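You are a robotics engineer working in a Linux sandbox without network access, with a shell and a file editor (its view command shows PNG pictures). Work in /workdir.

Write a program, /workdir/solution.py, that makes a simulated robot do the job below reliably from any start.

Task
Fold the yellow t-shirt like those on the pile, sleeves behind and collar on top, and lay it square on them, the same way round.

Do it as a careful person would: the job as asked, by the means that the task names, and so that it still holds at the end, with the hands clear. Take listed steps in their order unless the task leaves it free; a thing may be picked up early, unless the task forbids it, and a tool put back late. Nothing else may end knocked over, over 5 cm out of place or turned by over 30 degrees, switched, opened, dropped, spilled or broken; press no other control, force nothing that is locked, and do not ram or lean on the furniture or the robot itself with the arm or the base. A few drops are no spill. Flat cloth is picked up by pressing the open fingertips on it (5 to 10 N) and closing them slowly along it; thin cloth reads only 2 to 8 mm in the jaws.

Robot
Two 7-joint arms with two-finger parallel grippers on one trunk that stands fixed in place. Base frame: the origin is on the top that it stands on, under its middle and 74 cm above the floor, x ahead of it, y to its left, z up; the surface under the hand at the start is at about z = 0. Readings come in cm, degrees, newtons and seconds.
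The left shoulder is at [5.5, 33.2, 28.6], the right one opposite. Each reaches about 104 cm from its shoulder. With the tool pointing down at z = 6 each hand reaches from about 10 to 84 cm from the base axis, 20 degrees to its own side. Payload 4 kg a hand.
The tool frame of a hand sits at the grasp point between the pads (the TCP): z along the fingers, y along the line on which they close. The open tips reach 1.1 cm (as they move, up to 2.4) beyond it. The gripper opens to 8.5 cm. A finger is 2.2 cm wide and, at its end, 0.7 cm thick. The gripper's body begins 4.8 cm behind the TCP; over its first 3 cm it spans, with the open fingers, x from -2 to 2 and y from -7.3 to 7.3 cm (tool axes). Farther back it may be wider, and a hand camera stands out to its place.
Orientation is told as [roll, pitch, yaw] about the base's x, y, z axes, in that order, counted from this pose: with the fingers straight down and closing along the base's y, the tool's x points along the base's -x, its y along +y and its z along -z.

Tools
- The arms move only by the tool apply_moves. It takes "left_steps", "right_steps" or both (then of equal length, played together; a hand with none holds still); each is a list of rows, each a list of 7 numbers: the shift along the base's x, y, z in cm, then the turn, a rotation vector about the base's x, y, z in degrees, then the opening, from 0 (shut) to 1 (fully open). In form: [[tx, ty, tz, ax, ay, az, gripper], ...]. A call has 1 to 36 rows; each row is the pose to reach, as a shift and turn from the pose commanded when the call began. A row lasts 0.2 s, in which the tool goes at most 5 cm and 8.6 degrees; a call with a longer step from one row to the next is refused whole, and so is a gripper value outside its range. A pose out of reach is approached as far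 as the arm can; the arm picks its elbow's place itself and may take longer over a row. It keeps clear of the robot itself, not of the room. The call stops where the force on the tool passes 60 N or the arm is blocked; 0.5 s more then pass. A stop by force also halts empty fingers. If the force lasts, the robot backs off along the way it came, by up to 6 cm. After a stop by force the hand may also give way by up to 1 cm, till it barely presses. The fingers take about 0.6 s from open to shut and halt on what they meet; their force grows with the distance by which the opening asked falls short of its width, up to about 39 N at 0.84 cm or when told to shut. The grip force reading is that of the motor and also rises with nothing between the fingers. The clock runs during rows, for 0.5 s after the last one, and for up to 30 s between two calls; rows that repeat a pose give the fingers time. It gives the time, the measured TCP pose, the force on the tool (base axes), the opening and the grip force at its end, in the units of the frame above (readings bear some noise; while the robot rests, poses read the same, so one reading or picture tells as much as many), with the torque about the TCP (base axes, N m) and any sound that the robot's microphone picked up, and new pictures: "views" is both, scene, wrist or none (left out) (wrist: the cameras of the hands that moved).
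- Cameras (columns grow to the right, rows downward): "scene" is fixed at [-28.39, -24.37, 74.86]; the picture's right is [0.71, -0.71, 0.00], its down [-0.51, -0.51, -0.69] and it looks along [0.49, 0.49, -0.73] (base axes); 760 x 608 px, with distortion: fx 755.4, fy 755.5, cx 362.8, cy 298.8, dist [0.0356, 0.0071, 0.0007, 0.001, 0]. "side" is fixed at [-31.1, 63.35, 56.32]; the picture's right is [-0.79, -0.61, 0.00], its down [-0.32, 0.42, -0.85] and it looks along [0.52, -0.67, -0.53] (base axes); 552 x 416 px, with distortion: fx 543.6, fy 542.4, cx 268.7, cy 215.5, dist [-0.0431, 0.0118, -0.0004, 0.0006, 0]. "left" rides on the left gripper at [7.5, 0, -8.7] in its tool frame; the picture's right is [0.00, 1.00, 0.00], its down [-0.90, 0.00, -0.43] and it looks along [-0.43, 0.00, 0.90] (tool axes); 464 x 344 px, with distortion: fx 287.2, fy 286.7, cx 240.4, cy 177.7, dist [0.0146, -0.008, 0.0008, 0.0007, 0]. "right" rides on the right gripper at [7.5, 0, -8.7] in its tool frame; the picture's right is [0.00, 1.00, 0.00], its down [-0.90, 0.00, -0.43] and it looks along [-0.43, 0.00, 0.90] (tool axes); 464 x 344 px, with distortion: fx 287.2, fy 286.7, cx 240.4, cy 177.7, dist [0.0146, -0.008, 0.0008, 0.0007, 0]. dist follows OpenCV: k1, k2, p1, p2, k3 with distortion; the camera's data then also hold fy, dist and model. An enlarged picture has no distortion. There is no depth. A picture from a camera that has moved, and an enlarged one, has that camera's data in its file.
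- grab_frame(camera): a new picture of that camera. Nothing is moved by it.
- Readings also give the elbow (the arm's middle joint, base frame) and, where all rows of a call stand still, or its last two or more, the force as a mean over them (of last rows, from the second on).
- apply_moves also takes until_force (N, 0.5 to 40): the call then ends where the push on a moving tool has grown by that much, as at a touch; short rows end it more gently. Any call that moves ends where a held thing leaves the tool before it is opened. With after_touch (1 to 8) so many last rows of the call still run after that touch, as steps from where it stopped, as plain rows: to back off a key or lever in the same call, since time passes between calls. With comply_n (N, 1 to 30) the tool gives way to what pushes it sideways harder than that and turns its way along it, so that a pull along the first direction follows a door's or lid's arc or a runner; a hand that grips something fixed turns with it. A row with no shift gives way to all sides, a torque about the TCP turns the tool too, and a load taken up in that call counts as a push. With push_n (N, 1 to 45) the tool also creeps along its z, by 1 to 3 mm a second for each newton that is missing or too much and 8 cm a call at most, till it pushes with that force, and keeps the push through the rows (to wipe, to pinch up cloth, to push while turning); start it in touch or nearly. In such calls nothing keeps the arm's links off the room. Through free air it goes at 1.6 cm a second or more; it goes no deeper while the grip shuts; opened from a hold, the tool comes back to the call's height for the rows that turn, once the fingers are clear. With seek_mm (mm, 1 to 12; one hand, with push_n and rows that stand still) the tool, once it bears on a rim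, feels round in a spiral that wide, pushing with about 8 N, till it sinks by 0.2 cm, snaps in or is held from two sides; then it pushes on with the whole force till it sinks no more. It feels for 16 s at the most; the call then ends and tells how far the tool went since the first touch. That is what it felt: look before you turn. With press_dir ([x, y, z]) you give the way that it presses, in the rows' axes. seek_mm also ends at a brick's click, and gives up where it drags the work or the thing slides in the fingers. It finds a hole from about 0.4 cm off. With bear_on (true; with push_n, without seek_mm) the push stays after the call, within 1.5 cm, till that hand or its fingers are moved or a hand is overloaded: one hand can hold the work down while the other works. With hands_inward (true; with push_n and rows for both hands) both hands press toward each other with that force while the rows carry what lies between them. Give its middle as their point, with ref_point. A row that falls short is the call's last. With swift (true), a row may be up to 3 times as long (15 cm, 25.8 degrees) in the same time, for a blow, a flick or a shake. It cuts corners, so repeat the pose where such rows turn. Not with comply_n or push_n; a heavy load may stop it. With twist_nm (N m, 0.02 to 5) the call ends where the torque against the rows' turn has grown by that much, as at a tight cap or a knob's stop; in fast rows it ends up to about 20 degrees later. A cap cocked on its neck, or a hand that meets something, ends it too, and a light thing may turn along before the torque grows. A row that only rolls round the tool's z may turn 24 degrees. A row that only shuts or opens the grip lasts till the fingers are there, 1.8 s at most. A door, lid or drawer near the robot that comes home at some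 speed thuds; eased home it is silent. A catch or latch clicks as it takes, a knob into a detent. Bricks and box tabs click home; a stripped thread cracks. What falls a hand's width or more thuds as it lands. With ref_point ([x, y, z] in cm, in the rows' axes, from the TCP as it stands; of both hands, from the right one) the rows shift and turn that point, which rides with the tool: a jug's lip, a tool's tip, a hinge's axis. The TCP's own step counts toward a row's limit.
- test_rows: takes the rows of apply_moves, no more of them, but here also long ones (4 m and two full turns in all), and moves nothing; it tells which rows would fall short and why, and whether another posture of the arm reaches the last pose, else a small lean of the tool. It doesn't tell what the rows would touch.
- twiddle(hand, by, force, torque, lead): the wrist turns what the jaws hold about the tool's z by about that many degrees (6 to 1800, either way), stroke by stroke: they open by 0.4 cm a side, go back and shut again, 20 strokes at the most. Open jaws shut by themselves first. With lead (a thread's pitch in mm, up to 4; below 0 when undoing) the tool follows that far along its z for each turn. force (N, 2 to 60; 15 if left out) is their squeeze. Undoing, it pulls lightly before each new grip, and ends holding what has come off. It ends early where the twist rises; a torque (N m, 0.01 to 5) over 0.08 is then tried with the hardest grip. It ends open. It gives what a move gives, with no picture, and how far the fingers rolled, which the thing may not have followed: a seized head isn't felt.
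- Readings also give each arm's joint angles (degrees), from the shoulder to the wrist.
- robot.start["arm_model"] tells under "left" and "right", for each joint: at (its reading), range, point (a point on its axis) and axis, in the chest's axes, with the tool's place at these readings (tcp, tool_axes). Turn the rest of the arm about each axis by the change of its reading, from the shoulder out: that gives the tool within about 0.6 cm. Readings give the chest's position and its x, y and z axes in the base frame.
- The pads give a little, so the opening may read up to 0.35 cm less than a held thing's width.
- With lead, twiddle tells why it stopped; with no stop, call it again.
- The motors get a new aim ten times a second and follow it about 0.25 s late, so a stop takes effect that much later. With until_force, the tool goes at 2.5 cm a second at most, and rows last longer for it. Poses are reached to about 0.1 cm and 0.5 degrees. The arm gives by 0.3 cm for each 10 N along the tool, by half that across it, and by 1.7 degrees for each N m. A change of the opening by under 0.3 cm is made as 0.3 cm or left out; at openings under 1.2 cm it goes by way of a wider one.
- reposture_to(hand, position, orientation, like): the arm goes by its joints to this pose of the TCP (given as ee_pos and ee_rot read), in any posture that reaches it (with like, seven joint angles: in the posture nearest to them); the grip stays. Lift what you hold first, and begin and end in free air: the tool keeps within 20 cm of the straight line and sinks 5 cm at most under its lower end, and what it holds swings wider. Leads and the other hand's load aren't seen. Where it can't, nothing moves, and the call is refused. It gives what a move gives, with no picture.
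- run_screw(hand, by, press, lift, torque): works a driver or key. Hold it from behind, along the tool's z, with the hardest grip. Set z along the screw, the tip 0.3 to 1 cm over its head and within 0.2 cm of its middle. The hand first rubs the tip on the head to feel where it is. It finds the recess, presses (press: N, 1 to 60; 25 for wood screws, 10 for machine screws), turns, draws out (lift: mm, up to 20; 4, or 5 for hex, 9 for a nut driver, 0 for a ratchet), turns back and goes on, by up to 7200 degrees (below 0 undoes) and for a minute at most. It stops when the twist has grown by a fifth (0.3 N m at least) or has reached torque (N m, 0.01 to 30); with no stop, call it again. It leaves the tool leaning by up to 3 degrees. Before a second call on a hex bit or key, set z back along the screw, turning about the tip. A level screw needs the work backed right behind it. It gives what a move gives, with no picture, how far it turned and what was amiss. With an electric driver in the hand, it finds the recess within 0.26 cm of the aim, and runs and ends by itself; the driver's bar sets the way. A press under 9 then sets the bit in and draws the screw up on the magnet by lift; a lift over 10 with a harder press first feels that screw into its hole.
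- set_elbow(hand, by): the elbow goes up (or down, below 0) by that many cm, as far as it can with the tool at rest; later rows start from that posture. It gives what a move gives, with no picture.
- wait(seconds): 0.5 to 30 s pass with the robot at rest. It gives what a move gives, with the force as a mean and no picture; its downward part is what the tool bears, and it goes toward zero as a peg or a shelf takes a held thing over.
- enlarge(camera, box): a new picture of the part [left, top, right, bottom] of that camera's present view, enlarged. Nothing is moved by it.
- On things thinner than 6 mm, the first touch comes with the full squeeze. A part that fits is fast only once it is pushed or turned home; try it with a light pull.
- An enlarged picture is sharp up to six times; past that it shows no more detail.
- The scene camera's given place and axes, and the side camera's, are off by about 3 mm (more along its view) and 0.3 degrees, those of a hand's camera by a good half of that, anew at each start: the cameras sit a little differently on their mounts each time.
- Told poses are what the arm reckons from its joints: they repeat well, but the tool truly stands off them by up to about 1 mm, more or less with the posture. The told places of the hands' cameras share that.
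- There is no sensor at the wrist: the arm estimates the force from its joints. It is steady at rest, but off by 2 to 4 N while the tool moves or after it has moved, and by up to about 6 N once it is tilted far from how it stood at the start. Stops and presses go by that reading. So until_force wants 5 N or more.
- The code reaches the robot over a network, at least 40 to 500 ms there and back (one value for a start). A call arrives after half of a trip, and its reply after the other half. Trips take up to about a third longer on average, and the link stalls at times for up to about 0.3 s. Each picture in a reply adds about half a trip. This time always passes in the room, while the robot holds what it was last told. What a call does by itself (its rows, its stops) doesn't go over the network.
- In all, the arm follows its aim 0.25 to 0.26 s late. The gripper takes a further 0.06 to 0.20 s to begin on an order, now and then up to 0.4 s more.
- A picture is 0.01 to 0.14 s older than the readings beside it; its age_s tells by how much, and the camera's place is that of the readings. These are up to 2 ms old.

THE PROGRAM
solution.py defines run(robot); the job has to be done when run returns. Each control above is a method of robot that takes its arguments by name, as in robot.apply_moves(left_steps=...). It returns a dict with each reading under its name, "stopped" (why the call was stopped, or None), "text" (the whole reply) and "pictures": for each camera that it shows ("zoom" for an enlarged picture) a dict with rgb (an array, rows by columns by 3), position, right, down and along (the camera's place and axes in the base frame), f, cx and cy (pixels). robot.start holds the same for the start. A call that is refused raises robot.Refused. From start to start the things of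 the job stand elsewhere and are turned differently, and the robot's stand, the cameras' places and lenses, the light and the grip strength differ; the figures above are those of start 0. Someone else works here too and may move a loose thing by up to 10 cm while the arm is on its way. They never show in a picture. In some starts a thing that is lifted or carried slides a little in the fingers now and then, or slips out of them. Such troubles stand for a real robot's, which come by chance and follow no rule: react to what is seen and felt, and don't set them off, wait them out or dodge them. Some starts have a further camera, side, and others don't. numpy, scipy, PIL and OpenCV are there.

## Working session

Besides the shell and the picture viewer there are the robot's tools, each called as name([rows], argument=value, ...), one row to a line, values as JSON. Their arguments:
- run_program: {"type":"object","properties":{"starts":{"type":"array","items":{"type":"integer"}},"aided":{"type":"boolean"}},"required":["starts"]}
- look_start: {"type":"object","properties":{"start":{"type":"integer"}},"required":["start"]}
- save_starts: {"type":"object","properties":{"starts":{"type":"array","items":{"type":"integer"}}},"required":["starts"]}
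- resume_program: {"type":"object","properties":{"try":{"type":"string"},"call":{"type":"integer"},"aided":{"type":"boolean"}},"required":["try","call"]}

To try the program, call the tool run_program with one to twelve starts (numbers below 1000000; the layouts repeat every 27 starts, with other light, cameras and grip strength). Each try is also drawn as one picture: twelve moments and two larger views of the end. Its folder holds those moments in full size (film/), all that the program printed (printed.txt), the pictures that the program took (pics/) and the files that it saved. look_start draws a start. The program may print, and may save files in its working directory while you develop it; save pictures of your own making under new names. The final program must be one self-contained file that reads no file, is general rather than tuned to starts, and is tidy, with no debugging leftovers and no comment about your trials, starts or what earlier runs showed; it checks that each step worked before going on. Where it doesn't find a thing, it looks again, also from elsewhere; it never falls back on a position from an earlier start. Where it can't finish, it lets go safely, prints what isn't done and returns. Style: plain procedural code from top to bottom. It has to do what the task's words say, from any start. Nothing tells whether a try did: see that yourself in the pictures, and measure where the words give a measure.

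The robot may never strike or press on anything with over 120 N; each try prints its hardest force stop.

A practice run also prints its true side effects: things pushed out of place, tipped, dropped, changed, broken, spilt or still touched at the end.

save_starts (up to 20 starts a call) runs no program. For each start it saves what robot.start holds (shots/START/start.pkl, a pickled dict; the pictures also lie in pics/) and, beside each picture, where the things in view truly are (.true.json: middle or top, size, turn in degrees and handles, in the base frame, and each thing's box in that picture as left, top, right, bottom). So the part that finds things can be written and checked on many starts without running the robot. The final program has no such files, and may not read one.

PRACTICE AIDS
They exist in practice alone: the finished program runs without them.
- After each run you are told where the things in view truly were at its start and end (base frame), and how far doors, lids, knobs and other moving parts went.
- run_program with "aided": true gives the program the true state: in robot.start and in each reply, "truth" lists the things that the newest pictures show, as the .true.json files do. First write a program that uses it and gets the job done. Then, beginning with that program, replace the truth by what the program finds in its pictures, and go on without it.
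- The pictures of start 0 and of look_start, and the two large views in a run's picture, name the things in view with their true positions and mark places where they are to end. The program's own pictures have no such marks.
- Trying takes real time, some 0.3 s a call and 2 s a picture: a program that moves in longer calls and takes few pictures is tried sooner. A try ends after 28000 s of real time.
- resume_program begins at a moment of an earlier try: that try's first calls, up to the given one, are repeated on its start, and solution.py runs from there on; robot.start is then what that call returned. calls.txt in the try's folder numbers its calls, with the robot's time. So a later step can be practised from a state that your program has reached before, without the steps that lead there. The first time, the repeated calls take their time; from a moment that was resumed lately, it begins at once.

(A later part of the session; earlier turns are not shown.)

```bash
cd /workdir; cat dev/plans.py
```

```text
from see import *

# ---------------------------------------------------------------- the grips of each step

LENGTH = 38.5                          # of the spread shirt, from hem to collar
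BODY = 14.0                            # half its width
SPAN = 22.0                            # half its width over the sleeves
SLEEVE_LINE = 26.0                     # from the hem to where the shirt doubles over when it hangs by its sleeves
DRAG = 6.0                             # how far the hem is drawn to spread the shirt
FOLD_AT = np.array([9.3, 8.1])         # from the middle to a side fold, at the sleeve and at the hem
SIDES = np.array([1, -1])              # left and right, looking toward the collar


def over_pile(path):
    """A path that is raised where it begins on the pile or passes it."""
    path[0, 2] += ground(path[0, :2])
    path[1:, 2] = np.maximum(path[1:, 2], 0.8 + room["pile"]["top"] * np.clip((5.2 - off_pile(path[1:, :2])) / 2.5, 0, 1))
    return path


def arc(start, end, height, last):
    angles = np.linspace(0, np.pi, 7)
    return over_pile(at_height(start + (end - start) * (1 - np.cos(angles))[:, None] / 2, 0.1 + last * angles / np.pi + height * np.sin(angles)))


def lay_grips(frame, tips, closings):
    """Hang the shirt up by its sleeves, then draw it out on the table."""
    grips = []
    for side, tip, closing in zip(SIDES, tips, closings):
        places = np.r_[tip + np.array([0, 0.2, 0.5])[:, None] * (spot(frame, DRAG + 1, side * 18) - tip),
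                       spot(frame, DRAG + np.array([1, 0, 11, 25]), side * SPAN)]
        grips.append({"path": over_pile(at_height(places, [0.1, 9, 20, 33, 27, 13, 1.6])), "closing": closing, "fussy": 3})
    return grips


def spread_grips(way, pinches, reach, drag, swing=103):
    """Swing the hem up and over, so that the collar part falls open, and draw it back."""
    angles = np.radians(np.linspace(0, swing, 6))
    radii = np.interp(angles, [0, 1], [reach - 2, reach + 0.3])
    along = np.r_[reach - 1.2 - radii * np.cos(angles), reach - 6, reach - 15, 6.5 - drag / 2, 3.5 - drag, 1.5 - drag]
    heights = np.r_[radii * np.sin(angles), reach - 1, reach - 4, 13, 4.5, 0.8]
    along[0], heights[0] = 0, 0.1
    return [{"path": over_pile(at_height(pinch + along[:, None] * way, heights)), "closing": heading(way), "wipe": -way}
            for pinch in pinches]


def smooth_grips(way, pinches):
    """Lift the shoulders away from the hem, to take out folds across the chest."""
    return [{"path": over_pile(at_height(pinch + np.array([0, 0.5, 2.5, 5, 6])[:, None] * way, [0.1, 5, 8, 4, 0.8])), "closing": heading(way), "wipe": 1.5 * way, "fussy": 8}
            for pinch in pinches]


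def side_grips(frame, side, pinches, widths):
    """Turn a sleeve and the hem's corner over, so that the fold runs at the given distances from the middle."""
    inward, grips = -side * across(frame[1]), []
    for pinch, width, last in zip(pinches, widths, (1.3, 0.8)):
        travel = 2 * (side * within(frame, pinch)[1] - width - 1.1)
        grips.append({"path": arc(pinch, pinch + travel * inward, 0.45 * travel + 0.3, last), "closing": heading(inward),
                      "wipe": 3.5 * inward})
    return grips


def half_grips(way, pinches, ends):
    """Turn the hem over onto the shoulders."""
    return [{"path": arc(pinch, end, 15.5, 1.5), "closing": heading(way), "wipe": 3.5 * way} for pinch, end in zip(pinches, ends)]


def pile_grips(way, pinches, offsets, end, turn_over):
    """Lift the folded shirt by the edge from which it reaches along `way`, and lay that edge at the frame `end`."""
    spin = wrapped(heading(-end[1] if turn_over else end[1]) - heading(way))
    middle = np.mean(pinches - offsets[:, None] * across(way), axis=0) + 15 * way
    shares = np.linspace(0, 1, 3 + int(max(np.linalg.norm(spot(end, 23, 0) - middle) / 8, abs(spin) / 25)))
    top, base, grips = room["pile"]["top"], ground(middle - 6 * way), []
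    for pinch, offset in zip(pinches, offsets):
        lift = at_height(pinch + np.array([0, 5, 12])[:, None] * way, base + np.array([0.3, 11, 19]))
        flight = middle + shares[:, None] * (spot(end, 23, 0) - middle) + offset * across(toward(heading(way) + spin * shares))
        landing = at_height(spot(end, [22.5, 18, 12, 7.3, 3.9], -offset if turn_over else offset), top + np.array([18.4, 16, 12, 7, 1.3]))
        grips.append({"path": np.r_[lift, at_height(flight, top + 24), landing], "closing": heading(way), "opening": 0.5,
                      "spin": spin * np.r_[0, 0, 0, shares, np.ones(5)], "wipe": -3 * end[1]})
    return grips


def easiest(choices):
    """Of several sets of grips, each with a toll, the one that costs least; None if none can be done."""
    best = (NEVER / 2, None)
    for toll, grips in choices:
        best = min(best, (toll + plan_grips(grips, best[0] - toll)[0], grips), key=lambda pair: pair[0])
    note('easiest', [], round(best[0], 1), [toll for toll, grips in choices if grips is best[1]])
    return best[1]


# ---------------------------------------------------------------- choosing where to work

def chart_reach():
    """Note for each hand how well it can work at each place, on the table and above it."""
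    steps = np.arange(-MAP, MAP, 3.0)
    places = np.stack(np.meshgrid(steps, steps, [0.0, 15.0, 30.0], indexing="ij"), -1)
    leans = np.r_[[(0, 0)], 15 * toward(np.arange(0, 360, 90)), 30 * toward(np.arange(0, 360, 60))]
    for hand in HANDS:
        outward = places - now[hand]["model"]["shoulder"]
        reach = now[hand]["reach"] = np.full(places.shape[:-1], 20.0)
        usable = (free_around(places[..., :2]) > -9) & (np.linalg.norm(outward, axis=-1) < 100)
        for lean in leans:
            toll = (lean ** 2).sum() / 200
            open_cells = usable & (reach > toll + 1)
            tool = leaning(lean, heading(outward[open_cells])[:, None, None] + np.array([90, 180, 270]))
            tcp = places[open_cells][:, None, None] - tip_length(0) * tool[..., 2]
            joints, miss = postures_for(hand, tcp, tool, np.array([[0], [-50], [50]]))
            cost = posture_cost(hand, joints, miss, balls(hand, joints)).min((1, 2))
            reach[open_cells] = np.minimum(reach[open_cells], cost + toll)
        reach += 3 * ndimage.distance_transform_edt(reach >= 20, sampling=(1, 1, 5))


def rough_cost(paths):
    """A quick guess at what two hands' paths (..., hand, point, xyz) cost, whichever hand takes which."""
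    cells = np.moveaxis((paths + (MAP, MAP, 0)) / (3, 3, 15), -1, 0)
    reach = np.array([ndimage.map_coordinates(now[hand]["reach"], cells, order=1, mode="nearest") for hand in HANDS])
    left, right = (reach.max(-1) + reach.mean(-1)) / 2
    shoulders = [now[hand]["model"]["shoulder"][:2] for hand in HANDS]
    costs = []
    for first, second in ((0, 1), (1, 0)):
        tips = paths[..., first, :, :2], paths[..., second, :, :2]
        apart = unit(unit(shoulders[0] - tips[0]) - unit(shoulders[1] - tips[1]))
        crossed = (1 - (apart * unit(tips[0] - tips[1])).sum(-1)).max(-1)
        costs.append(left[..., first] + right[..., second] + 8 * crossed)
    return np.minimum(*costs)


def moved(points, poses, pivot):
    """Points after they were turned about a pivot and brought to poses (x, y, turn); heights stay."""
    ways = toward(poses[..., 2]).reshape(poses.shape[:-1] + (1,) * (points.ndim - 1) + (2,))
    offsets = points[..., :2] - pivot
    places = poses[..., :2].reshape(ways.shape) + offsets[..., :1] * ways + offsets[..., 1:] * across(ways)
    return places if points.shape[-1] == 2 else at_height(places, points[..., 2])


def best_pose(poses, guesses, true_cost, tries):
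    """The best of the poses with the lowest guessed costs; the neighbours of poor ones are passed over, and a good one ends the search early."""
    best, guesses = (NEVER, None), guesses.copy()
    for tried in range(tries):
        i = guesses.argmin()
        if guesses[i] >= NEVER or tried > 8 + best[0] ** 2 / 50:
            break
        cost = true_cost(poses[i], best[0])
        best = min(best, (cost, poses[i]), key=lambda pair: pair[0])
        apart = np.linalg.norm(poses[:, :2] - poses[i, :2], axis=1) + np.abs(wrapped(poses[:, 2] - poses[i, 2])) / 3
        guesses += (6 if cost > best[0] + 5 or cost >= NEVER else 1.5) * np.exp(-(apart / 7) ** 2)
        guesses[i] = NEVER
    return best


def can_pinch(points):
    """Whether places lie far enough from the edges of the pile and the table for a pinch."""
    return (np.abs(off_pile(points) - 0.5) > 3) & (free_around(points) > 2)


def usual_steps(frame):
    """The grips of all steps on the table, for a shirt that lies as it should."""
    way = frame[1]
    steps = [spread_grips(way, spot(frame, DRAG + 0.5, SIDES * (BODY - 3)), SLEEVE_LINE, DRAG),
             lay_grips(frame, spot(frame, DRAG + 8, SIDES * 10), [heading(way)] * 2),
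             half_grips(way, spot(frame, 1, SIDES * 6.2), spot(frame, 32, SIDES * 6.2))]
    for side in SIDES:
        sleeve = spot(frame, [28.5, 30, 25, 32], side * np.array([21, 19, 18.5, 16.5]))
        steps.append(side_grips(frame, side, (sleeve[can_pinch(sleeve).argmax()], spot(frame, 1.7, side * (BODY - 0.4))), FOLD_AT))
    return steps


def choose_frame():
    """Where and which way round the shirt can be spread and folded with both hands."""
    steps = np.arange(-75.0, 76, 2)
    poses = np.stack(np.meshgrid(steps, steps, np.arange(0.0, 360, 7.5)), -1).reshape(-1, 3)
    poses = poses[bare_around(poses[:, :2]) > 11]
    frame, pivot = (np.zeros(2), toward(0)), np.array([LENGTH / 2, 0])
    body = np.array([(along, side * BODY) for along in range(0, 37, 4) for side in SIDES]
                    + [(along, aside) for along in (0, LENGTH + 3) for aside in (-7, 0, 7)])
    sleeves = np.array([(along, side * aside) for along, aside in ((22, 18), (25, 22), (28, 21), (32, 22), (35, 18), (40, 12)) for side in SIDES])

    def squeeze(poses):
        tips = moved(sleeves, poses, pivot)
        return ((np.maximum(3 - bare_around(moved(body, poses, pivot)), 0) ** 2).sum(-1)
                + (np.maximum(2 - free_around(tips), 0) ** 2).sum(-1) / 2 + np.maximum(3.5 - off_pile(tips), 0).sum(-1))

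    def true_cost(pose, limit):
        cost = squeeze(pose)
        steps = usual_steps((moved(frame[0], pose, pivot), toward(pose[2])))
        for grips in sorted(steps, key=lambda grips: -rough_cost(paths_of(grips))):
            cost += plan_grips(grips, min(limit + 5 - cost, 60))[0] if cost < NEVER else 0
        now['dbg'].append((pose, cost))  # DEBUG
        return cost

    poses = poses[squeeze(poses) < 60]
    guesses = squeeze(poses) + sum(rough_cost(moved(paths_of(grips), poses, pivot)) for grips in usual_steps(frame))
    now['dbg'] = []; now['guess'] = (poses, guesses, squeeze)  # DEBUG
    cost, pose = best_pose(poses, guesses, true_cost, 130)
    if cost >= NEVER:
        raise Trouble("there is no room to spread the shirt")
    return moved(frame[0], pose, pivot), toward(pose[2])


def slid(shirt, pose):
    """The shirt as it would lie with its middle at a pose."""
    pivot = shirt["area"].mean(0)
    return dict(shirt, way=toward(heading(shirt["way"]) + pose[2]), **{part: moved(shirt[part], pose, pivot) for part in ("area", "outline")})


def plan_slide(shirt, grips_of, fixed_end):
    """Poses (x, y, turn) through which to slide the shirt, to one where its grips can be done; None if there is none."""
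    pivot = shirt["area"].mean(0)
    steps, turns = np.arange(-70.0, 71, 2), np.arange(-195.0, 196, 15)
    poses = np.stack(np.meshgrid(steps + pivot[0] % 2, steps + pivot[1] % 2, turns, indexing="ij"), -1)
    start = np.linalg.norm(poses - (*pivot, 0), axis=-1).argmin()
    cells, poses = np.arange(poses[..., 0].size).reshape(poses.shape[:-1]), poses.reshape(-1, 3)
    spare = bare_around(poses[:, :2])
    spare[spare > 3] = bare_around(moved(shirt["outline"][::10], poses[spare > 3], pivot)).min(-1)
    spare[bare_around(poses[:, :2]) <= 3] = -9
    press = np.moveaxis(at_height(poses[:, :2] + MAP, 0) / 3, -1, 0)
    reach = np.min([ndimage.map_coordinates(now[hand]["reach"], press, order=1, mode="nearest") for hand in HANDS], axis=0)
    toll = 1 + np.maximum(2.5 - spare, 0) ** 3 / 3 + reach / 4
    rows, columns, lengths = [], [], []
    for step in ((1, 0, 0), (0, 1, 0), (1, 1, 0), (1, -1, 0), (0, 0, 1), (1, 0, 1), (1, 0, -1), (0, 1, 1), (0, 1, -1)):
        rows.append(cells[1:-1, 1:-1, 1:-1].ravel())
        columns.append(np.roll(cells, step, (0, 1, 2))[1:-1, 1:-1, 1:-1].ravel())
        lengths.append(np.linalg.norm(step) * (toll[rows[-1]] + toll[columns[-1]]))
    graph = sparse.csr_matrix((np.concatenate(lengths), (np.concatenate(rows), np.concatenate(columns))), (cells.size,) * 2)
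    effort, before = sparse.csgraph.dijkstra(graph, False, start, return_predecessors=True)
    effort = effort / 25 + 2 * np.maximum(2 - spare, 0) ** 2
    goals = np.flatnonzero(effort < effort.min() + 30)
    paths = paths_of(grips_of(shirt))
    if fixed_end:
        pinches = moved(paths[:, :1], poses[goals], pivot)
        ends = np.broadcast_to(paths[:, -1:], pinches.shape)
        twist = wrapped(heading(np.diff(pinches, axis=1)) - heading(np.diff(ends, axis=1)))[:, 0, 0]
        effort[goals] += (twist / 50) ** 2 + np.linalg.norm((pinches - ends).mean(1)[:, 0], axis=1) / 7
        guesses = rough_cost(np.concatenate([pinches, ends], 2))
    else:
        guesses = rough_cost(moved(paths, poses[goals], pivot))

    def true_cost(pose, limit):
        cost = effort[np.abs(poses - pose).sum(1).argmin()]
        return cost + plan_grips(grips_of(slid(shirt, pose)), min(limit + 5 - cost, 80))[0]

    cost, goal = best_pose(poses[goals], effort[goals] + guesses, true_cost, 45)
    if cost >= NEVER:
        return None
    route = [np.abs(poses - goal).sum(1).argmin()]
    while route[-1] != start:
        route.append(before[route[-1]])
    note('slide plan', [], round(cost, 1), round(effort[route[0]], 1), poses[route[-1]].round(), goal.round(), spare[route].min().round(1))
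    route = ndimage.uniform_filter1d(poses[route[::-1]], 3, axis=0, mode="nearest")
    return np.r_[[poses[start]], route[2:-2:2], [goal]]
```

```bash
cd /workdir; cat dev/job.py
```

```text
from plans import *

# ---------------------------------------------------------------- looking

def ring(centre, radius, height=0.0):
    return at_height(centre + np.r_[[(0, 0)], radius * toward(np.arange(0, 360, 45))], height)


def survey():
    """Look all round for the wall and the table's edges; gives the rough places of the shirt and the pile."""
    robot, own = now["robot"], []
    first = [seen_by(camera, robot.start) for camera in robot.start["pictures"]]
    body = np.concatenate([room["posts"]] + [np.c_[balls(hand, joints_now(hand)), RADII] for hand in HANDS])
    normals = toward(np.arange(0, 360, 22.5))
    room["walls"] = (normals, (body[:, :2] @ normals.T + body[:, 3:]).max(0) + 4)    # till the wall is known, the arms stay drawn in
    for ways, lead in (((45, 315, 225, 135), 2.5), ((90, 0, 270, 180), 1.2)):
        for way in ways:
            own += look_at(at_height([far * toward(way + aside) for far in (15, 30, 45, 60) for aside in range(-40, 41, 20)], 0), 66, 0.1)
        wall = find_wall(first + own, lead)
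        if wall:
            room["walls"] = (wall[0][None], np.array([wall[1]]))
            yellow, light = map_table(own)
            note('survey', [], round(heading(wall[0])), wall[1], np.round(now['dbg']), peak_of(yellow), peak_of(light))
            return peak_of(yellow), peak_of(light)
    raise Trouble("the wall behind the table doesn't show")


def find_pile(guess):
    """Measure the pile from a picture and, the first time, its height by touch."""
    used, top = [], room.get("pile", {}).get("top")
    for radius in (15, 15, 24, 32):
        pictures = look_at(ring(guess, radius, 3), 2.4 * radius, used=used)
        used += pictures
        pile = pictures and pile_outline(pictures[0], guess, (top or 4) - 0.9)
        if pile and top is None:
            room["pile"] = dict(pile, top=4)
            top = press_on({"path": at_height([pile["middle"]] * 2, [6, 4]), "closing": heading(pile["way"])}, 5)
            pile = pile_outline(pictures[0], pile["middle"], top - 0.9)
        if pile and np.linalg.norm(pile["middle"] - guess) < radius - 9:
            room["pile"] = dict(pile, top=top)
            note('pile', [], pile['middle'].round(1), round(heading(pile['way']), 1), pile['size'].round(1), round(top, 2), now.get('Wh'))
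            return
        guess = pile["middle"] if pile else guess
    raise Trouble("the pile doesn't show")


def find_shirt(expected, way, height, used=()):
    """The shirt as it lies now, looked for round the expected points and then farther afield; `way` is about that of its collar."""
    used, centre = list(used), (expected.min(0) + expected.max(0)) / 2
    for attempt in range(5):
        rim = expected[(expected @ toward(np.arange(0, 360, 30)).T).argmax(0)]
        rim = rim + (3 + 2 * attempt) * unit(rim - centre)
        targets = at_height(np.r_[rim, (rim + centre) / 2], 0)
        distance = 14 + 1.4 * np.linalg.norm(rim - centre, axis=1).max()
        pictures = look_at(targets, distance, used=used)
        shirt = pictures and shirt_in(pictures, centre, height)
        if shirt and 25 < len(shirt["hidden"]) and np.linalg.norm(shirt["area"].mean(0) - centre) < 8:
            pictures += look_at(np.r_[targets, at_height(shirt["hidden"][::len(shirt["hidden"]) // 24], 0)], distance, used=used + pictures)
            shirt = shirt_in(pictures, centre, height)
        used += pictures
        if shirt:
            slant = np.linalg.norm(pictures[0]["position"][:2] - shirt["area"].mean(0)) / pictures[0]["position"][2]
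            note('shirt', [], len(pictures), shirt['area'].mean(0).round(1), round(len(shirt['area']) * CELL ** 2), 'hidden', len(shirt['hidden']), 'slant', round(slant, 2))
            if (len(shirt["hidden"]) <= 25 + 25 * attempt) and slant < 0.5 + 0.15 * attempt:
                keep('look', dict(shirt, way=way, pictures=pictures))  # DEBUG
                return dict(shirt, way=way, pictures=used)
            expected = shirt["outline"]
            centre = (expected.min(0) + expected.max(0)) / 2
        else:
            expected = centre + (expected - centre) * 1.4
    raise Trouble("the shirt doesn't show whole")


# ---------------------------------------------------------------- handling cloth

def approach(grips):
    """Bring the hands over their grips; gives the plan."""
    for _ in range(3):
        cost, plan = plan_grips(grips)
        note('plan', [], round(cost, 1), {h: (np.round(p['path'][0], 1).tolist(), np.round(p['tools'][0][:, 2], 2).tolist(), round(heading(p['tools'][0][:, 1]) - p['closing']) % 180) for h, p in (plan or {}).items()})
        if plan is None:
            raise Trouble("the hands can't reach")
        goals = {hand: grip["joints"] for hand, grip in plan.items()}
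        if len(plan) == 1:
            (hand, grip), = plan.items()
            goals[OTHER[hand]] = out_of_the_way(OTHER[hand], grip["bodies"])
        if take_postures(goals):
            return plan
    raise Trouble("the arms find no way past each other")


def follow(legs, speed):
    """Move through the goals and tell how many were passed; a goal that an arm just can't reach is left out."""
    done, count = 0, len(next(iter(legs.values())))
    for _ in range(3):
        if done == count or move({hand: leg[done:] for hand, leg in legs.items()}, speed):
            return count
        done += sum(np.linalg.norm([goal[0] - aim_now(hand)[0] for goal in leg[done:]], axis=1) for hand, leg in legs.items()).argmin()
        if now["reply"]["stopped"]:
            break
        done += 1
    return done


def withdraw(wipes):
    """Open the hands a little, stroke the pinched cloth flat by the given shifts, and lift them clear."""
    legs = {}
    for hand, wipe in wipes.items():
        tcp, tool = aim_now(hand)
        opening, end = max(0.4, now[hand]["opening"]), tcp + at_height(wipe, 0.6)
        legs[hand] = [(tcp, tool, opening), (tcp + at_height(0.6 * wipe, 0.1), tool, opening), (end, tool, opening),
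                      (end + 2 * UP, tool, opening), (end + max(HOVER + 3.5 - end[2], 6) * UP, tool, 1)]
    follow(legs, 3)


def holding(hands):
    return all(0.06 < now["reply"][hand + "_opening"] < 1.6 for hand in hands)


def carry(grips, shirt):
    """Pinch the shirt, take it along the grips' paths and let go; tells whether that was done. What slips on the way is put back."""
    plan = approach(grips)
    hand = next(iter(plan))
    if shirt and has_moved(shirt, seen_by(hand, now["robot"].grab_frame(camera=hand)), plan[hand]["path"][0, :2]):
        return False
    legs = {hand: [fingertips_at(tip, tool, 0) for tip, tool in zip(grip["path"], grip["tools"])] for hand, grip in plan.items()}
    move({hand: [fingertips_at(grip["path"][0] + z * UP, grip["tools"][0], grip.get("opening", 0.37)) for z in (3, 1.2, 0)]
          for hand, grip in plan.items()}, 2.5)
    move({hand: [(aim_now(hand)[0] + 0.08 * UP, aim_now(hand)[1], 0)] for hand in plan})
    count = len(legs[hand]) - 1
    done = follow({hand: leg[1:] for hand, leg in legs.items()}, 3.5) if holding(plan) else 0
    if count - 2 <= done < count:
        done += follow({hand: leg[done + 1:] for hand, leg in legs.items()}, 3.5)
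    elif 0 < done < count:
        follow({hand: leg[done:0:-1] + [(leg[0][0] + UP, *leg[0][1:])] for hand, leg in legs.items()}, 3.5)
    withdraw({hand: grip["wipe"] if "wipe" in grip and done == count else np.zeros(2) for hand, grip in plan.items()})
    note('carried', [], done == count, done, count)
    return done == count


def press_on(grip, force):
    """Set the open fingertips down on something and, along the grip's path, slide it; gives the height of the touch."""
    (hand, grip), = approach([dict(grip, press=True, fussy=1)]).items()
    start, tool, opening = grip["path"][0], grip["tools"][0], grip.get("opening", 0.8)
    move({hand: [fingertips_at(at_height(start[:2], 6.5), tool, opening)]})
    table_level = fingertips_at(at_height(start[:2], 0), tool, opening)
    move({hand: [table_level]}, 1, until_force=force)
    height = now["reply"][hand + "_ee_pos"][2] - table_level[0][2]
    if np.ptp(grip["path"][:, :2], axis=0).any() or np.any(grip.get("spin", 0)):
        follow({hand: [fingertips_at(at_height(tip[:2], height - 0.05), tool, opening) for tip, tool in zip(grip["path"][1:], grip["tools"][1:])]}, 2.5)
    withdraw({hand: np.zeros(2)})
    return height


def within_reach(shirt, grips_of, fixed_end=False):
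    """Slide the shirt, if need be, to where both hands can do its grips; gives the shirt as it then lies."""
    for attempt in range(6):
        cost = plan_grips(grips_of(shirt))[0]
        note('reach', [], round(cost, 1))
        if cost < 16 + 12 * attempt:
            break
        route = plan_slide(shirt, grips_of, fixed_end)
        if route is None or np.abs(route[-1] - route[0]).max() < 1:
            break
        for count in range(len(route), 1, -1):
            grip = {"path": at_height(route[:count, :2], 1.0), "spin": route[:count, 2], "closing": 0, "press": True, "fussy": 1}
            if plan_grips([grip])[0] < 15 + 2 * count:
                break
        press_on(grip, 7)
        shirt = slid(shirt, route[count - 1])
        shirt = find_shirt(shirt["outline"], shirt["way"], shirt["height"])
    return shirt


# ---------------------------------------------------------------- the steps

def patch(frame, low, high, half):
    return spot(frame, [low, low, high, high], np.array([-1, 1, 1, -1]) * half)


def size_of(shirt):
    along, aside = within(frame_of(shirt), shirt["area"])
    return np.percentile(along, 99.9), np.ptp(np.percentile(aside, (0.1, 99.9)))


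def sleeve_tips(shirt, frame):
    """The middles of the outermost ends to the left and to the right."""
    aside = within(frame, shirt["area"])[1]
    return np.array([shirt["area"][side * aside > (side * aside).max() - 1.6].mean(0) for side in SIDES])


def lay_out(shirt, frame):
    """Take the crumpled shirt by its sleeves and lay it out face down; its collar part is then still doubled over."""
    def grips_of(shirt):
        sleeves = sleeves_in_heap(shirt) if size_of(shirt)[1] < 1.5 * SPAN else None
        return lay_grips(frame, *(sleeves or (sleeve_tips(shirt, frame_of(shirt)), [heading(shirt["way"]) + 90] * 2)))

    for _ in range(4):
        if size_of(shirt)[1] < 1.5 * SPAN and sleeves_in_heap(shirt) is None:
            shirt = find_shirt(shirt["outline"], shirt["way"], shirt["height"], shirt["pictures"])
        shirt = within_reach(shirt, grips_of, fixed_end=True)
        note('=== lay')
        held = carry(grips_of(shirt), shirt)
        shirt = find_shirt(np.r_[patch(frame, DRAG, DRAG + SLEEVE_LINE, BODY), patch(frame, 33, 37, SPAN)] if held else shirt["outline"], frame[1], 0.5)
        length, width = size_of(shirt)
        note('laid', [], round(length, 1), round(width, 1), 'print', len(shirt['print']) * CELL ** 2)
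        if width > 1.75 * SPAN and length > SLEEVE_LINE - 4:
            return shirt
    raise Trouble("the shirt isn't laid out")


def spread(shirt, place):
    """Open the doubled collar part."""
    for _ in range(3):
        frame = frame_of(shirt)
        reach = np.median(ends_at(shirt, frame, np.arange(-12, 13, 2))[:, 0])
        if reach > (LENGTH + SLEEVE_LINE) / 2 - 1:
            return shirt
        corners = np.median(edges_at(shirt, frame, np.arange(2, 6)), axis=0)
        drag = np.clip(within(place, frame[0])[0], DRAG - 1, DRAG + 3)
        choices = []
        for toll, inset, swing in ((0, 2, 103), (8, 4.5, 103), (15, 2, 92), (25, 6, 92)):
            pinches = spot(frame, ends_at(shirt, frame, corners - inset * SIDES)[:, 1] + 0.6, corners - inset * SIDES)
            choices.append((toll, spread_grips(frame[1], pinches, min(reach, SLEEVE_LINE + 0.5), drag, swing)))
        note('=== spread', [], round(reach, 1), round(drag, 1), np.round(within(place, frame[0]), 1), round(wrapped(heading(frame[1]) - heading(place[1]))))
        carry(easiest(choices) or choices[0][1], shirt)
        shirt = find_shirt(np.r_[patch(frame, -drag, LENGTH - drag, BODY), patch(frame, 22 - drag, 32 - drag, SPAN)], frame[1], 0.4)
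    raise Trouble("the shirt isn't spread")


def smooth(shirt):
    """Take out folds across the chest."""
    for _ in range(2):
        frame = frame_of(shirt)
        note('spread size', [], np.round(size_of(shirt), 1), neck_of(shirt, frame) is not None)
        if size_of(shirt)[0] > LENGTH - 1.2:
            break
        grips = easiest([(3 * abs(aside - 10), smooth_grips(frame[1], spot(frame, ends_at(shirt, frame, SIDES * aside)[:, 0] - 0.8, SIDES * aside)))
                         for aside in (10, 13, 7)])
        if grips is None:
            break
        note('=== smooth')
        carry(grips, shirt)
        shirt = find_shirt(np.r_[shirt["outline"], shirt["outline"] + 3 * frame[1]], frame[1], 0.4)
    note('smooth size', [], np.round(size_of(shirt), 1))
    return shirt


def middle_line(shirt, folded, half):
    """The frame through the middles of hem and collar; with one side folded, the hem's is `half` in from the other edge."""
    frame = frame_of(shirt)
    edges = np.median(edges_at(shirt, frame, np.arange(2, 9)), axis=0)
    if folded:
        frame = (spot(frame, 0, edges[SIDES != folded][0] + folded * half), frame[1])
    neck = neck_of(shirt, frame)
    note('neck', [], neck is not None and np.round(within(frame, neck), 1), edges.round(1))
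    return (frame if neck is None else (frame[0], unit(neck - frame[0]))), np.ptp(edges) / 2


def side_pinches(shirt, frame, side):
    """Pairs of pinches on a sleeve and at the hem's corner, each pair with a toll that grows as it lies farther in."""
    inner = shirt["area"][cKDTree(shirt["outline"]).query(shirt["area"])[0] > 0.5]
    inner = inner[can_pinch(inner)]
    along, aside = within(frame, inner)
    aside, pairs = side * aside, []
    for toll, sleeve_in, corner_up in ((0, 0, 0), (8, 2.5, 0), (8, 0, 3.5), (18, 4.5, 3.5)):
        sleeve = (along > 18) & (aside < aside[along > 18].max() - sleeve_in + 0.01)
        sleeve &= aside > aside[sleeve].max() - 0.8
        corner = np.where(along < 12, aside - 0.8 * np.abs(along - 1.6 - corner_up), -NEVER).argmax()
        pairs.append((toll, (inner[sleeve][np.argsort(along[sleeve])[sleeve.sum() // 2]], inner[corner])))
    return pairs


def fold_sides(shirt):
    """Fold each side in, with its sleeve; where the hands can't do that together, they do it one after the other."""
    frame, half = middle_line(shirt, 0, 0)
    widths, folded = FOLD_AT, 0
    for side in SIDES[np.argsort(off_pile(sleeve_tips(shirt, frame)))]:
        column = int(side < 0)
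        for attempt in range(3):
            choices = [(toll, side_grips(frame, side, pinches, widths)) for toll, pinches in side_pinches(shirt, frame, side)]
            grips = easiest(choices)
            note('=== side', [], side, grips and np.round(within(frame, paths_of(grips)[:, 0, :2]), 1).T.tolist(), np.round(widths, 1))
            if grips:
                held = carry(grips, shirt)
            else:
                held = all(carry(easiest([(toll, grips[k:k + 1]) for toll, grips in choices]) or choices[0][1], shirt if k == 0 else None) for k in (0, 1))
            shirt = find_shirt(shirt["outline"][side * within(frame, shirt["outline"])[1] < (11 if held else SPAN + 5)], frame[1], 0.6)
            edges = side * edges_at(shirt, frame, np.arange(2, 33, 2))[:, column]
            note('side edges', [], edges.round(1))
            if edges.max() < BODY - 1:
                break
            frame = frame if folded else middle_line(shirt, side, half)[0]
        else:
            raise Trouble("a side isn't folded in")
        if not folded:
            folded, frame = side, middle_line(shirt, side, half)[0]
            reached = side * edges_at(shirt, frame, np.arange(2, 33, 2))[:, column]
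            note('reached', [], reached.round(1))
            widths = FOLD_AT + np.clip(FOLD_AT - [np.median(reached[9:]), np.median(reached[:4])], -2, 2) / 2
    return shirt


def fold_in_half(shirt):
    """Fold the hem up to the shoulders."""
    def grips_of(shirt):
        frame = frame_of(shirt)
        edges = edges_at(shirt, frame, [1.5, 2.5]).mean(0)
        offsets = SIDES * max(np.ptp(edges) / 2 - 2.2, 6)
        pinches = spot(frame, ends_at(shirt, frame, edges.mean() + offsets)[:, 1] + 1, edges.mean() + offsets)
        middle = np.median(edges_at(shirt, frame, np.arange(24, 33)), axis=0).mean()
        return half_grips(frame[1], pinches, spot(frame, LENGTH - 7, middle + 1.03 * offsets))

    for _ in range(3):
        shirt = within_reach(shirt, grips_of)
        frame = frame_of(shirt)
        note('=== half', [], np.round(size_of(shirt), 1), np.ptp(edges_at(shirt, frame, np.arange(2, 33, 3)), axis=1).round(1))
        held = carry(grips_of(shirt), shirt)
        shirt = find_shirt(patch(frame, LENGTH / 2 - 1 if held else 0, LENGTH + 1, 10), frame[1], 1.2)
        note('stack', [], np.round(size_of(shirt), 1))
        if size_of(shirt)[0] < 0.7 * LENGTH:
            return shirt
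    raise Trouble("the shirt isn't folded in half")


def misfit(shirt):
    """How far the shirt reaches beyond the pile at the collar, at the foot, to the left and to the right, and by how many degrees it is turned."""
    pile = room["pile"]
    along, aside = within((pile["middle"], pile["way"]), shirt["area"])
    beyond = np.percentile([along, -along, aside, -aside], 99.5, axis=1) - np.repeat(pile["size"], 2) / 2 - [0.6, 0, 0.2, 0.2]
    return beyond, wrapped(heading(frame_of(shirt)[1]) - heading(pile["way"]))


def put_on_pile(shirt):
    """Turn the folded shirt face up onto the pile, and lay it anew while it isn't square on it."""
    def grips_of(shirt):
        frame, pile, length = frame_of(shirt), room["pile"], np.clip(size_of(shirt)[0], 18, 21)
        turn_over = off_pile(shirt["area"].mean(0)) > 0
        middle = (pile["middle"] + shift, pile["way"])
        if variant(0, 1):
            edges = edges_at(shirt, frame, [11, 13, 15]).mean(0)
            asides = edges.mean() + SIDES * max(np.ptp(edges) / 2 - 1.9, 6)
            pinches = spot(frame, ends_at(shirt, frame, asides)[:, 0] - 1.1, asides)
            return pile_grips(-frame[1], pinches, -1.03 * (asides - edges.mean()), (spot(middle, length / 2 - 0.5, 0), -pile["way"]), turn_over)
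        edges = edges_at(shirt, frame, [2, 3, 4]).mean(0)
        asides = edges.mean() + SIDES * max(np.ptp(edges) / 2 - 2.2, 6)
        pinches = spot(frame, ends_at(shirt, frame, asides)[:, 1] + 1, asides)
        return pile_grips(frame[1], pinches, 1.03 * asides, (spot(middle, -length / 2, 0), pile["way"]), turn_over)

    shift, layings = np.zeros(2), 0
    for _ in range(5):
        if off_pile(shirt["area"].mean(0)) > 0:
            shirt = within_reach(shirt, grips_of, fixed_end=True)
            find_pile(room["pile"]["middle"])
        elif plan_grips(grips_of(shirt))[1] is None:
            break
        note('=== transfer', [], variant('fold', 'collar'), np.round(size_of(shirt), 1))
        held, pile = carry(grips_of(shirt), shirt), room["pile"]
        shirt = find_shirt(ring(pile["middle"], 13)[:, :2] if held else shirt["outline"], pile["way"] if held else shirt["way"], 1.0)
        if off_pile(shirt["area"].mean(0)) < 0:
            beyond, askew = misfit(shirt)
            note('RESULT', [], beyond.round(1), round(askew), np.round(size_of(shirt), 1))
            if beyond.max() < 1.4 and beyond.min() > -2 and abs(askew) < 6:
                return
            layings += held
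            if layings == 2:
                break
            shift = shift - 0.35 * held * spot((0, pile["way"]), beyond[0] - beyond[1], beyond[2] - beyond[3])
    raise Trouble("the folded shirt isn't square on the pile")


def let_go():
    """Open the hands and lift those that are low."""
    for hand in HANDS:
        if aim_now(hand)[0][2] < HOVER or now[hand]["opening"] < 1:
            withdraw({hand: np.zeros(2)})


def run(robot):
    now.update(robot=robot, reply=robot.start)
    read_arms(robot.start)
    try:
        heap, pile = survey()
        find_pile(pile)
        chart_reach()
        place = cached_frame(choose_frame)  # DEBUG
        #FINAL place = choose_frame()
        note('place', [], spot(place, LENGTH / 2, 0).round(), round(heading(place[1])), [round(plan_grips(g)[0]) for g in usual_steps(place)])
        shirt = find_shirt(ring(heap, 12)[:, :2], place[1], 1.2)
        shirt = lay_out(shirt, place)
        shirt = spread(shirt, place)
        shirt = smooth(shirt)
        shirt = fold_sides(shirt)
        shirt = fold_in_half(shirt)
        put_on_pile(shirt)
    except (Trouble, robot.Refused) as trouble:
        let_go()
        print("Not done:", trouble)
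        note('TROUBLE', [], trouble)
    except Exception:  # DEBUG
        note('CRASH', [], traceback.format_exc()[-900:])  # DEBUG
```

```bash
cd /workdir; cat dev/see.py
```

```text
from arm import *

# ---------------------------------------------------------------- finding the room and the pile

MAP = 90                               # half the side of the room's map, which has cells of 1 cm
CELL = 0.2                             # side of a cell in close views


def top_view(picture, centre, half, cell, height=0.0):
    """A picture as if seen from straight above: the cells' places, their colours and which of them it shows."""
    steps = np.arange(-half, half, cell)
    places = np.stack(np.meshgrid(steps, steps, indexing="ij"), -1) + centre
    pixels = project(picture, at_height(places, height(places) if callable(height) else height))[0].astype(np.float32)
    smooth = cv2.GaussianBlur(picture["rgb"].astype(np.float32), (0, 0), max(0.7, 1.6 * cell))
    return places, cv2.remap(smooth, pixels, None, cv2.INTER_LINEAR) + 2, cv2.remap(picture["clear"], pixels, None, cv2.INTER_NEAREST) > 0


def blueness(colours):
    """About 0.5 for grey, less for warm colours and least for yellow."""
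    return colours[..., 2] / (colours[..., 0] + colours[..., 1])


def disc(radius):
    return np.hypot(*np.ogrid[-int(radius):int(radius) + 1, -int(radius):int(radius) + 1]) <= radius


def largest_blob(mask):
    labels, count = ndimage.label(mask)
    return ndimage.binary_fill_holes(labels == np.bincount(labels.ravel())[1:].argmax() + 1) if count else mask


def grey_cells(places, colours, shown):
    """The cells that have the colour of the table round the robot's foot."""
    near = shown & (np.linalg.norm(places, axis=-1) < 35)
    if near.sum() < 100:
        return np.zeros_like(shown)
    light, blue = colours.sum(-1), blueness(colours)
    return shown & (blue > 0.82 * np.percentile(blue[near], 85)) & (light > 0.35 * np.percentile(light[near], 70))


def find_wall(pictures, lead):
    """Normal and distance of the wall, from the dark line where the table meets it; None if no line leads the others enough."""
    normals = toward(np.arange(0, 360, 1.5))
    votes = np.zeros((len(normals), 2 * MAP))
    for picture in pictures:
        places, colours, shown = top_view(picture, (0, 0), MAP, 0.5)
        dip = cv2.morphologyEx(np.log(colours.sum(-1)), cv2.MORPH_BLACKHAT, disc(7).astype(np.uint8))
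        line = ndimage.binary_erosion(grey_cells(places, colours, shown), disc(5)) & (dip > 0.05)
        for row, distances in zip(votes, normals @ places[line].T):
            row += np.histogram(distances, 2 * MAP, (0, MAP), weights=np.minimum(dip[line], 0.25))[0]
    votes = ndimage.uniform_filter1d(votes, 3)
    votes[:, :50] = 0
    way, distance = np.unravel_index(votes.argmax(), votes.shape)
    now['dbg'] = (votes.max(), votes[normals @ normals[way] < 0.98].max())  # DEBUG
    return (normals[way], distance / 2) if votes.max() > lead * votes[normals @ normals[way] < 0.98].max() else None


def map_table(pictures):
    """Note how far each cell lies inside the free table top; gives maps of how yellow and how light things on it are."""
    table, yellow, light, views = np.zeros((4, 2 * MAP, 2 * MAP))
    for picture in pictures:
        places, colours, shown = top_view(picture, (0, 0), MAP, 1.0)
        normals, distances = room["walls"]
        before = (places @ normals.T < distances).all(-1)
        grey, cloth = grey_cells(places, colours, shown) & before, shown & (blueness(colours) < 0.27)
        level = np.log(colours.sum(-1))
        floor = ndimage.minimum_filter(np.where(ndimage.binary_erosion(grey, disc(2)), ndimage.median_filter(level, 7), 99), 27)
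        light += np.where(grey, np.clip(level - ndimage.maximum_filter(np.where(grey, floor, 0), 27), 0, 0.35), 0)
        table += grey
        yellow += cloth * (0.35 - blueness(colours))
        views += shown
    views_or_one = np.maximum(views, 1)
    yellow, light = ndimage.gaussian_filter(yellow / views_or_one, 4), ndimage.gaussian_filter(light / views_or_one, 5)
    apart, nearest = ndimage.distance_transform_edt(views == 0, return_indices=True)
    top = (table > 0.7 * views)[tuple(nearest)] & (apart < 12) & before
    top = largest_blob(ndimage.binary_opening(top, disc(2)))
    top = largest_blob(ndimage.binary_closing(top | (yellow > 0.4 * yellow.max()), disc(5))) & before
    free = ndimage.distance_transform_edt(top) - ndimage.distance_transform_edt(~top)
    for *middle, _, radius in room["posts"][room["posts"][:, 2] < 5]:
        free = np.minimum(free, np.linalg.norm(places - middle, axis=-1) - radius + 0.5)
    room["free"] = free
    return yellow * (free > 0), light * (free > 4)


def free_around(points):
    """How far points of the table lie from its edges and from the robot's feet."""
    return ndimage.map_coordinates(room["free"], np.moveaxis(np.asarray(points) + MAP, -1, 0), order=1, cval=-MAP)


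def peak_of(chart):
    return np.array(np.unravel_index(chart.argmax(), chart.shape)) - float(MAP)


def pile_outline(picture, centre, height):
    """Middle, collar direction and size of the light top of the pile, or None if it doesn't show whole."""
    places, colours, shown = top_view(picture, centre, 26, CELL, height)
    shown &= blueness(colours) > 0.36
    level = np.log(colours.sum(-1)).astype(np.float32)
    seamless = cv2.morphologyEx(level, cv2.MORPH_CLOSE, disc(4).astype(np.uint8))
    near = shown & (np.linalg.norm(places - centre, axis=-1) < 13)
    if near.sum() * CELL ** 2 < 300:
        return None
    core = largest_blob(ndimage.binary_opening(shown & (seamless > np.percentile(seamless[near], 80) - 0.12), disc(8)))
    if not 150 < core.sum() * CELL ** 2 < 600:
        return None
    hull = cv2.fillConvexPoly(np.zeros(core.shape, np.uint8), cv2.convexHull(np.argwhere(core)[:, ::-1]), 1) > 0
    rays = places[hull].mean(0) + np.arange(0, 20, 0.1)[:, None, None] * toward(np.arange(0, 360, 1.5))
    cells = np.moveaxis(rays - places[0, 0], -1, 0) / CELL
    beyond, fall, seen = (ndimage.map_coordinates(chart.astype(float), cells, order=1) for chart in
                          (ndimage.distance_transform_edt(~hull) - ndimage.distance_transform_edt(hull), np.exp(seamless), shown))
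    fall = -ndimage.gaussian_filter(fall, (1.5, 1), order=(1, 0), mode=("nearest", "wrap")) * (beyond > -4) * (beyond < 12)
    edge = ndimage.median_filter(fall.argmax(0), 5, mode="wrap"), np.arange(fall.shape[1])
    if (np.roll(seen, -3, 0)[edge] < 0.5).sum() > 12:
        return None
    blob = cv2.fillPoly(np.zeros(core.shape, np.uint8), [cells[(slice(None), *edge)][::-1].T.round().astype(np.int32)], 1) > 0
    points, inside = places[blob], ndimage.binary_erosion(blob, disc(4))
    seams = inside & (seamless - level > np.percentile((seamless - level)[inside], 97))
    collar = np.median(places[seams], axis=0) - points.mean(0)
    ways = toward(heading(collar) + np.arange(-35, 35, 0.5))
    way = ways[np.ptp(np.percentile(points[::2] @ across(ways).T, (1, 99), axis=0), axis=0).argmin()]
    axes = np.stack([way, across(way)])
    low, high = np.percentile(rays[edge] @ axes.T, (2, 98), axis=0)
    now['dbg'] = (blob, seams, colours, np.linalg.norm(collar))  # DEBUG
    if np.linalg.norm(collar) < 3:
        return None
    return {"middle": (low + high) / 2 @ axes, "way": way, "size": high - low, "height": height}


# ---------------------------------------------------------------- finding the shirt

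def bare_around(points):
    """How far the bare table reaches round these places."""
    return np.minimum(free_around(points), off_pile(points))


def ground(points, margin=0.0):
    """Height of what cloth at these places lies on."""
    return (off_pile(points) < margin) * room["pile"]["top"]


def yellow_cells(pictures, centre, half, height):
    """Places, which of them show the shirt's colour, and which show at all; the first picture of a place counts."""
    blue, margin = np.nan, 12 * (off_pile(centre) < -3)
    for picture in pictures:
        places, colours, shown = top_view(picture, centre, half, CELL, lambda places: ground(places, margin) + height)
        blue = np.where(shown & np.isnan(blue), blueness(colours), blue)
    sure = (blue < 0.22) & (free_around(places) > -6)
    return places, (blue < 0.31) & ndimage.binary_dilation(sure, disc(3)), ~np.isnan(blue)


def shirt_in(pictures, centre, height):
    """The shirt's area, outline and print as points, and the parts of its outline that may be hidden; None if it doesn't show."""
    places, cloth, shown = yellow_cells(pictures, centre, 44, height)
    blob = largest_blob(ndimage.binary_opening(ndimage.binary_closing(cloth, disc(2)), disc(2)))
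    if blob.sum() * CELL ** 2 < 60:
        return None
    contour = max(cv2.findContours(blob.astype(np.uint8), cv2.RETR_EXTERNAL, cv2.CHAIN_APPROX_NONE)[0], key=len)[:, 0]
    return {"area": places[blob], "outline": evenly(places[contour[:, 1], contour[:, 0]]), "height": height,
            "print": places[blob & ~cloth & shown],
            "hidden": places[ndimage.binary_dilation(blob, disc(1)) & ~blob & ~shown & (free_around(places) > 1.5)]}


def evenly(outline):
    """A closed outline, smoothed, anticlockwise and with four points to the cm."""
    outline = ndimage.gaussian_filter1d(outline, 1.5, axis=0, mode="wrap")
    if (across(outline) * np.roll(outline, -1, 0)).sum() < 0:
        outline = outline[::-1]
    closed = np.r_[outline, outline[:1]]
    along = np.r_[0, np.linalg.norm(np.diff(closed, axis=0), axis=1).cumsum()]
    return np.stack([np.interp(np.arange(0, along[-1], 0.25), along, closed[:, i]) for i in (0, 1)], 1)


def has_moved(shirt, picture, centre):
    """Whether a close picture shows the shirt elsewhere than it was."""
    places, cloth, shown = yellow_cells([picture], centre, 9, shirt["height"])
    inside = np.zeros(cloth.shape, np.uint8)
    cv2.fillPoly(inside, [((shirt["outline"] - places[0, 0]) / CELL)[:, ::-1].round().astype(np.int32)], 1)
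    gained = cloth & ~ndimage.binary_dilation(inside, disc(12))
    lost = shown & ~cloth & ndimage.binary_erosion(inside, disc(9), border_value=1)
    note('moved?', [], gained.sum() * CELL ** 2, lost.sum() * CELL ** 2, shown.sum() * CELL ** 2)
    return (gained.sum() + lost.sum()) * CELL ** 2 > 12 + len(shirt["print"]) * CELL ** 2


def farthest(points, origin):
    return points[np.linalg.norm(points - origin, axis=1).argmax()]


def sleeves_in_heap(shirt):
    """Pinches and closing directions for the sleeves of a crumpled shirt, the one that goes left first; None if no cuff shows."""
    outline, area = shirt["outline"], shirt["area"]
    best = (-NEVER, None)
    for count in range(24, 44):        # a cuff shows as a straight edge between two square corners
        ends = np.roll(outline, -count, 0)
        inward = across(unit(ends - outline))
        bulge = np.ptp([((np.roll(outline, -k, 0) - outline) * inward).sum(1) for k in range(2, count - 1)], axis=0)
        squareness = np.minimum((unit(np.roll(outline, 5, 0) - outline) * inward).sum(1), (unit(np.roll(ends, -5, 0) - ends) * inward).sum(1))
        score = squareness - 1.5 * bulge
        i = score.argmax()
        best = max(best, (score[i], np.array([outline[i], ends[i]]), inward[i]), key=lambda found: found[0])
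    score, cuff, inward = best
    note('cuff score', [], round(score, 2))
    if score < 0.35:
        return None
    middle = cuff.mean(0)
    core = area[cKDTree(outline).query(area)[0] > 2.0]        # leaves out narrow tips, such as the collar's
    lobe = farthest(core, middle)
    collar = farthest(outline[np.linalg.norm(outline - lobe, axis=1) > 5], middle)
    leftward = across(unit(lobe - middle))
    collar_side = np.sign((collar - lobe) @ leftward)
    corner = cuff[(collar_side * cuff @ leftward).argmax()]
    pinches = [lobe + 1.4 * unit(lobe - middle), corner + 1.2 * unit(middle - corner) - 0.1 * inward]
    closings = [heading(leftward), heading(inward)]
    return np.array(pinches)[::int(collar_side)], np.array(closings)[::int(collar_side)]


def spot(frame, along, aside):
    """A place on the table, from a frame: the middle of the hem and the way to the collar."""
    origin, way = frame
    return origin + np.asarray(along, float)[..., None] * way + np.asarray(aside, float)[..., None] * across(way)


def within(frame, points):
    """Places as their distances along and aside in a frame."""
    origin, way = frame
    return (points - origin) @ way, (points - origin) @ across(way)


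def extents(values, keys, rows):
    """The highest and the lowest of the values whose keys lie near each of the rows."""
    near = [values[np.abs(keys - row) < max(0.6, np.abs(keys - row).min() + 0.3)] for row in np.atleast_1d(rows)]
    return np.array([(part.max(), part.min()) for part in near])


def ends_at(shirt, frame, asides):
    """Where the shirt ends toward the collar and toward the hem, at these distances aside."""
    return extents(*within(frame, shirt["area"]), asides)


def edges_at(shirt, frame, alongs):
    """Where the shirt ends to the left and to the right, at these distances along."""
    return extents(*within(frame, shirt["area"])[::-1], alongs)


def frame_of(shirt):
    """The frame that the shirt's straight edges give, with about the expected way."""
    chords, angle = np.roll(shirt["outline"], -20, 0) - shirt["outline"], heading(shirt["way"])
    for width in (25, 15, 10, 10):
        off = (heading(chords) - angle + 45) % 90 - 45
        angle += np.average(off, weights=np.exp(-(off / width) ** 2))
    frame = (shirt["area"].mean(0), toward(angle))
    foot = np.median(ends_at(shirt, frame, np.arange(-5, 6))[:, 1])
    return spot(frame, foot, np.median(edges_at(shirt, frame, foot + np.arange(3, 14)), axis=0).mean()), frame[1]


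def neck_of(shirt, frame):
    """The middle between the two tips of the collar, or None if they don't show."""
    hull = shirt["outline"][np.sort(cv2.convexHull(shirt["outline"].astype(np.float32), returnPoints=False)[:, 0])]
    middles, widths = (hull + np.roll(hull, 1, 0)) / 2, np.linalg.norm(hull - np.roll(hull, 1, 0), axis=1)
    along, aside = within(frame, middles)
    fits = (along > 28) & (np.abs(aside) < 4.5) & (widths > 6.5) & (widths < 13)
    return middles[fits][along[fits].argmax()] if fits.any() else None
```

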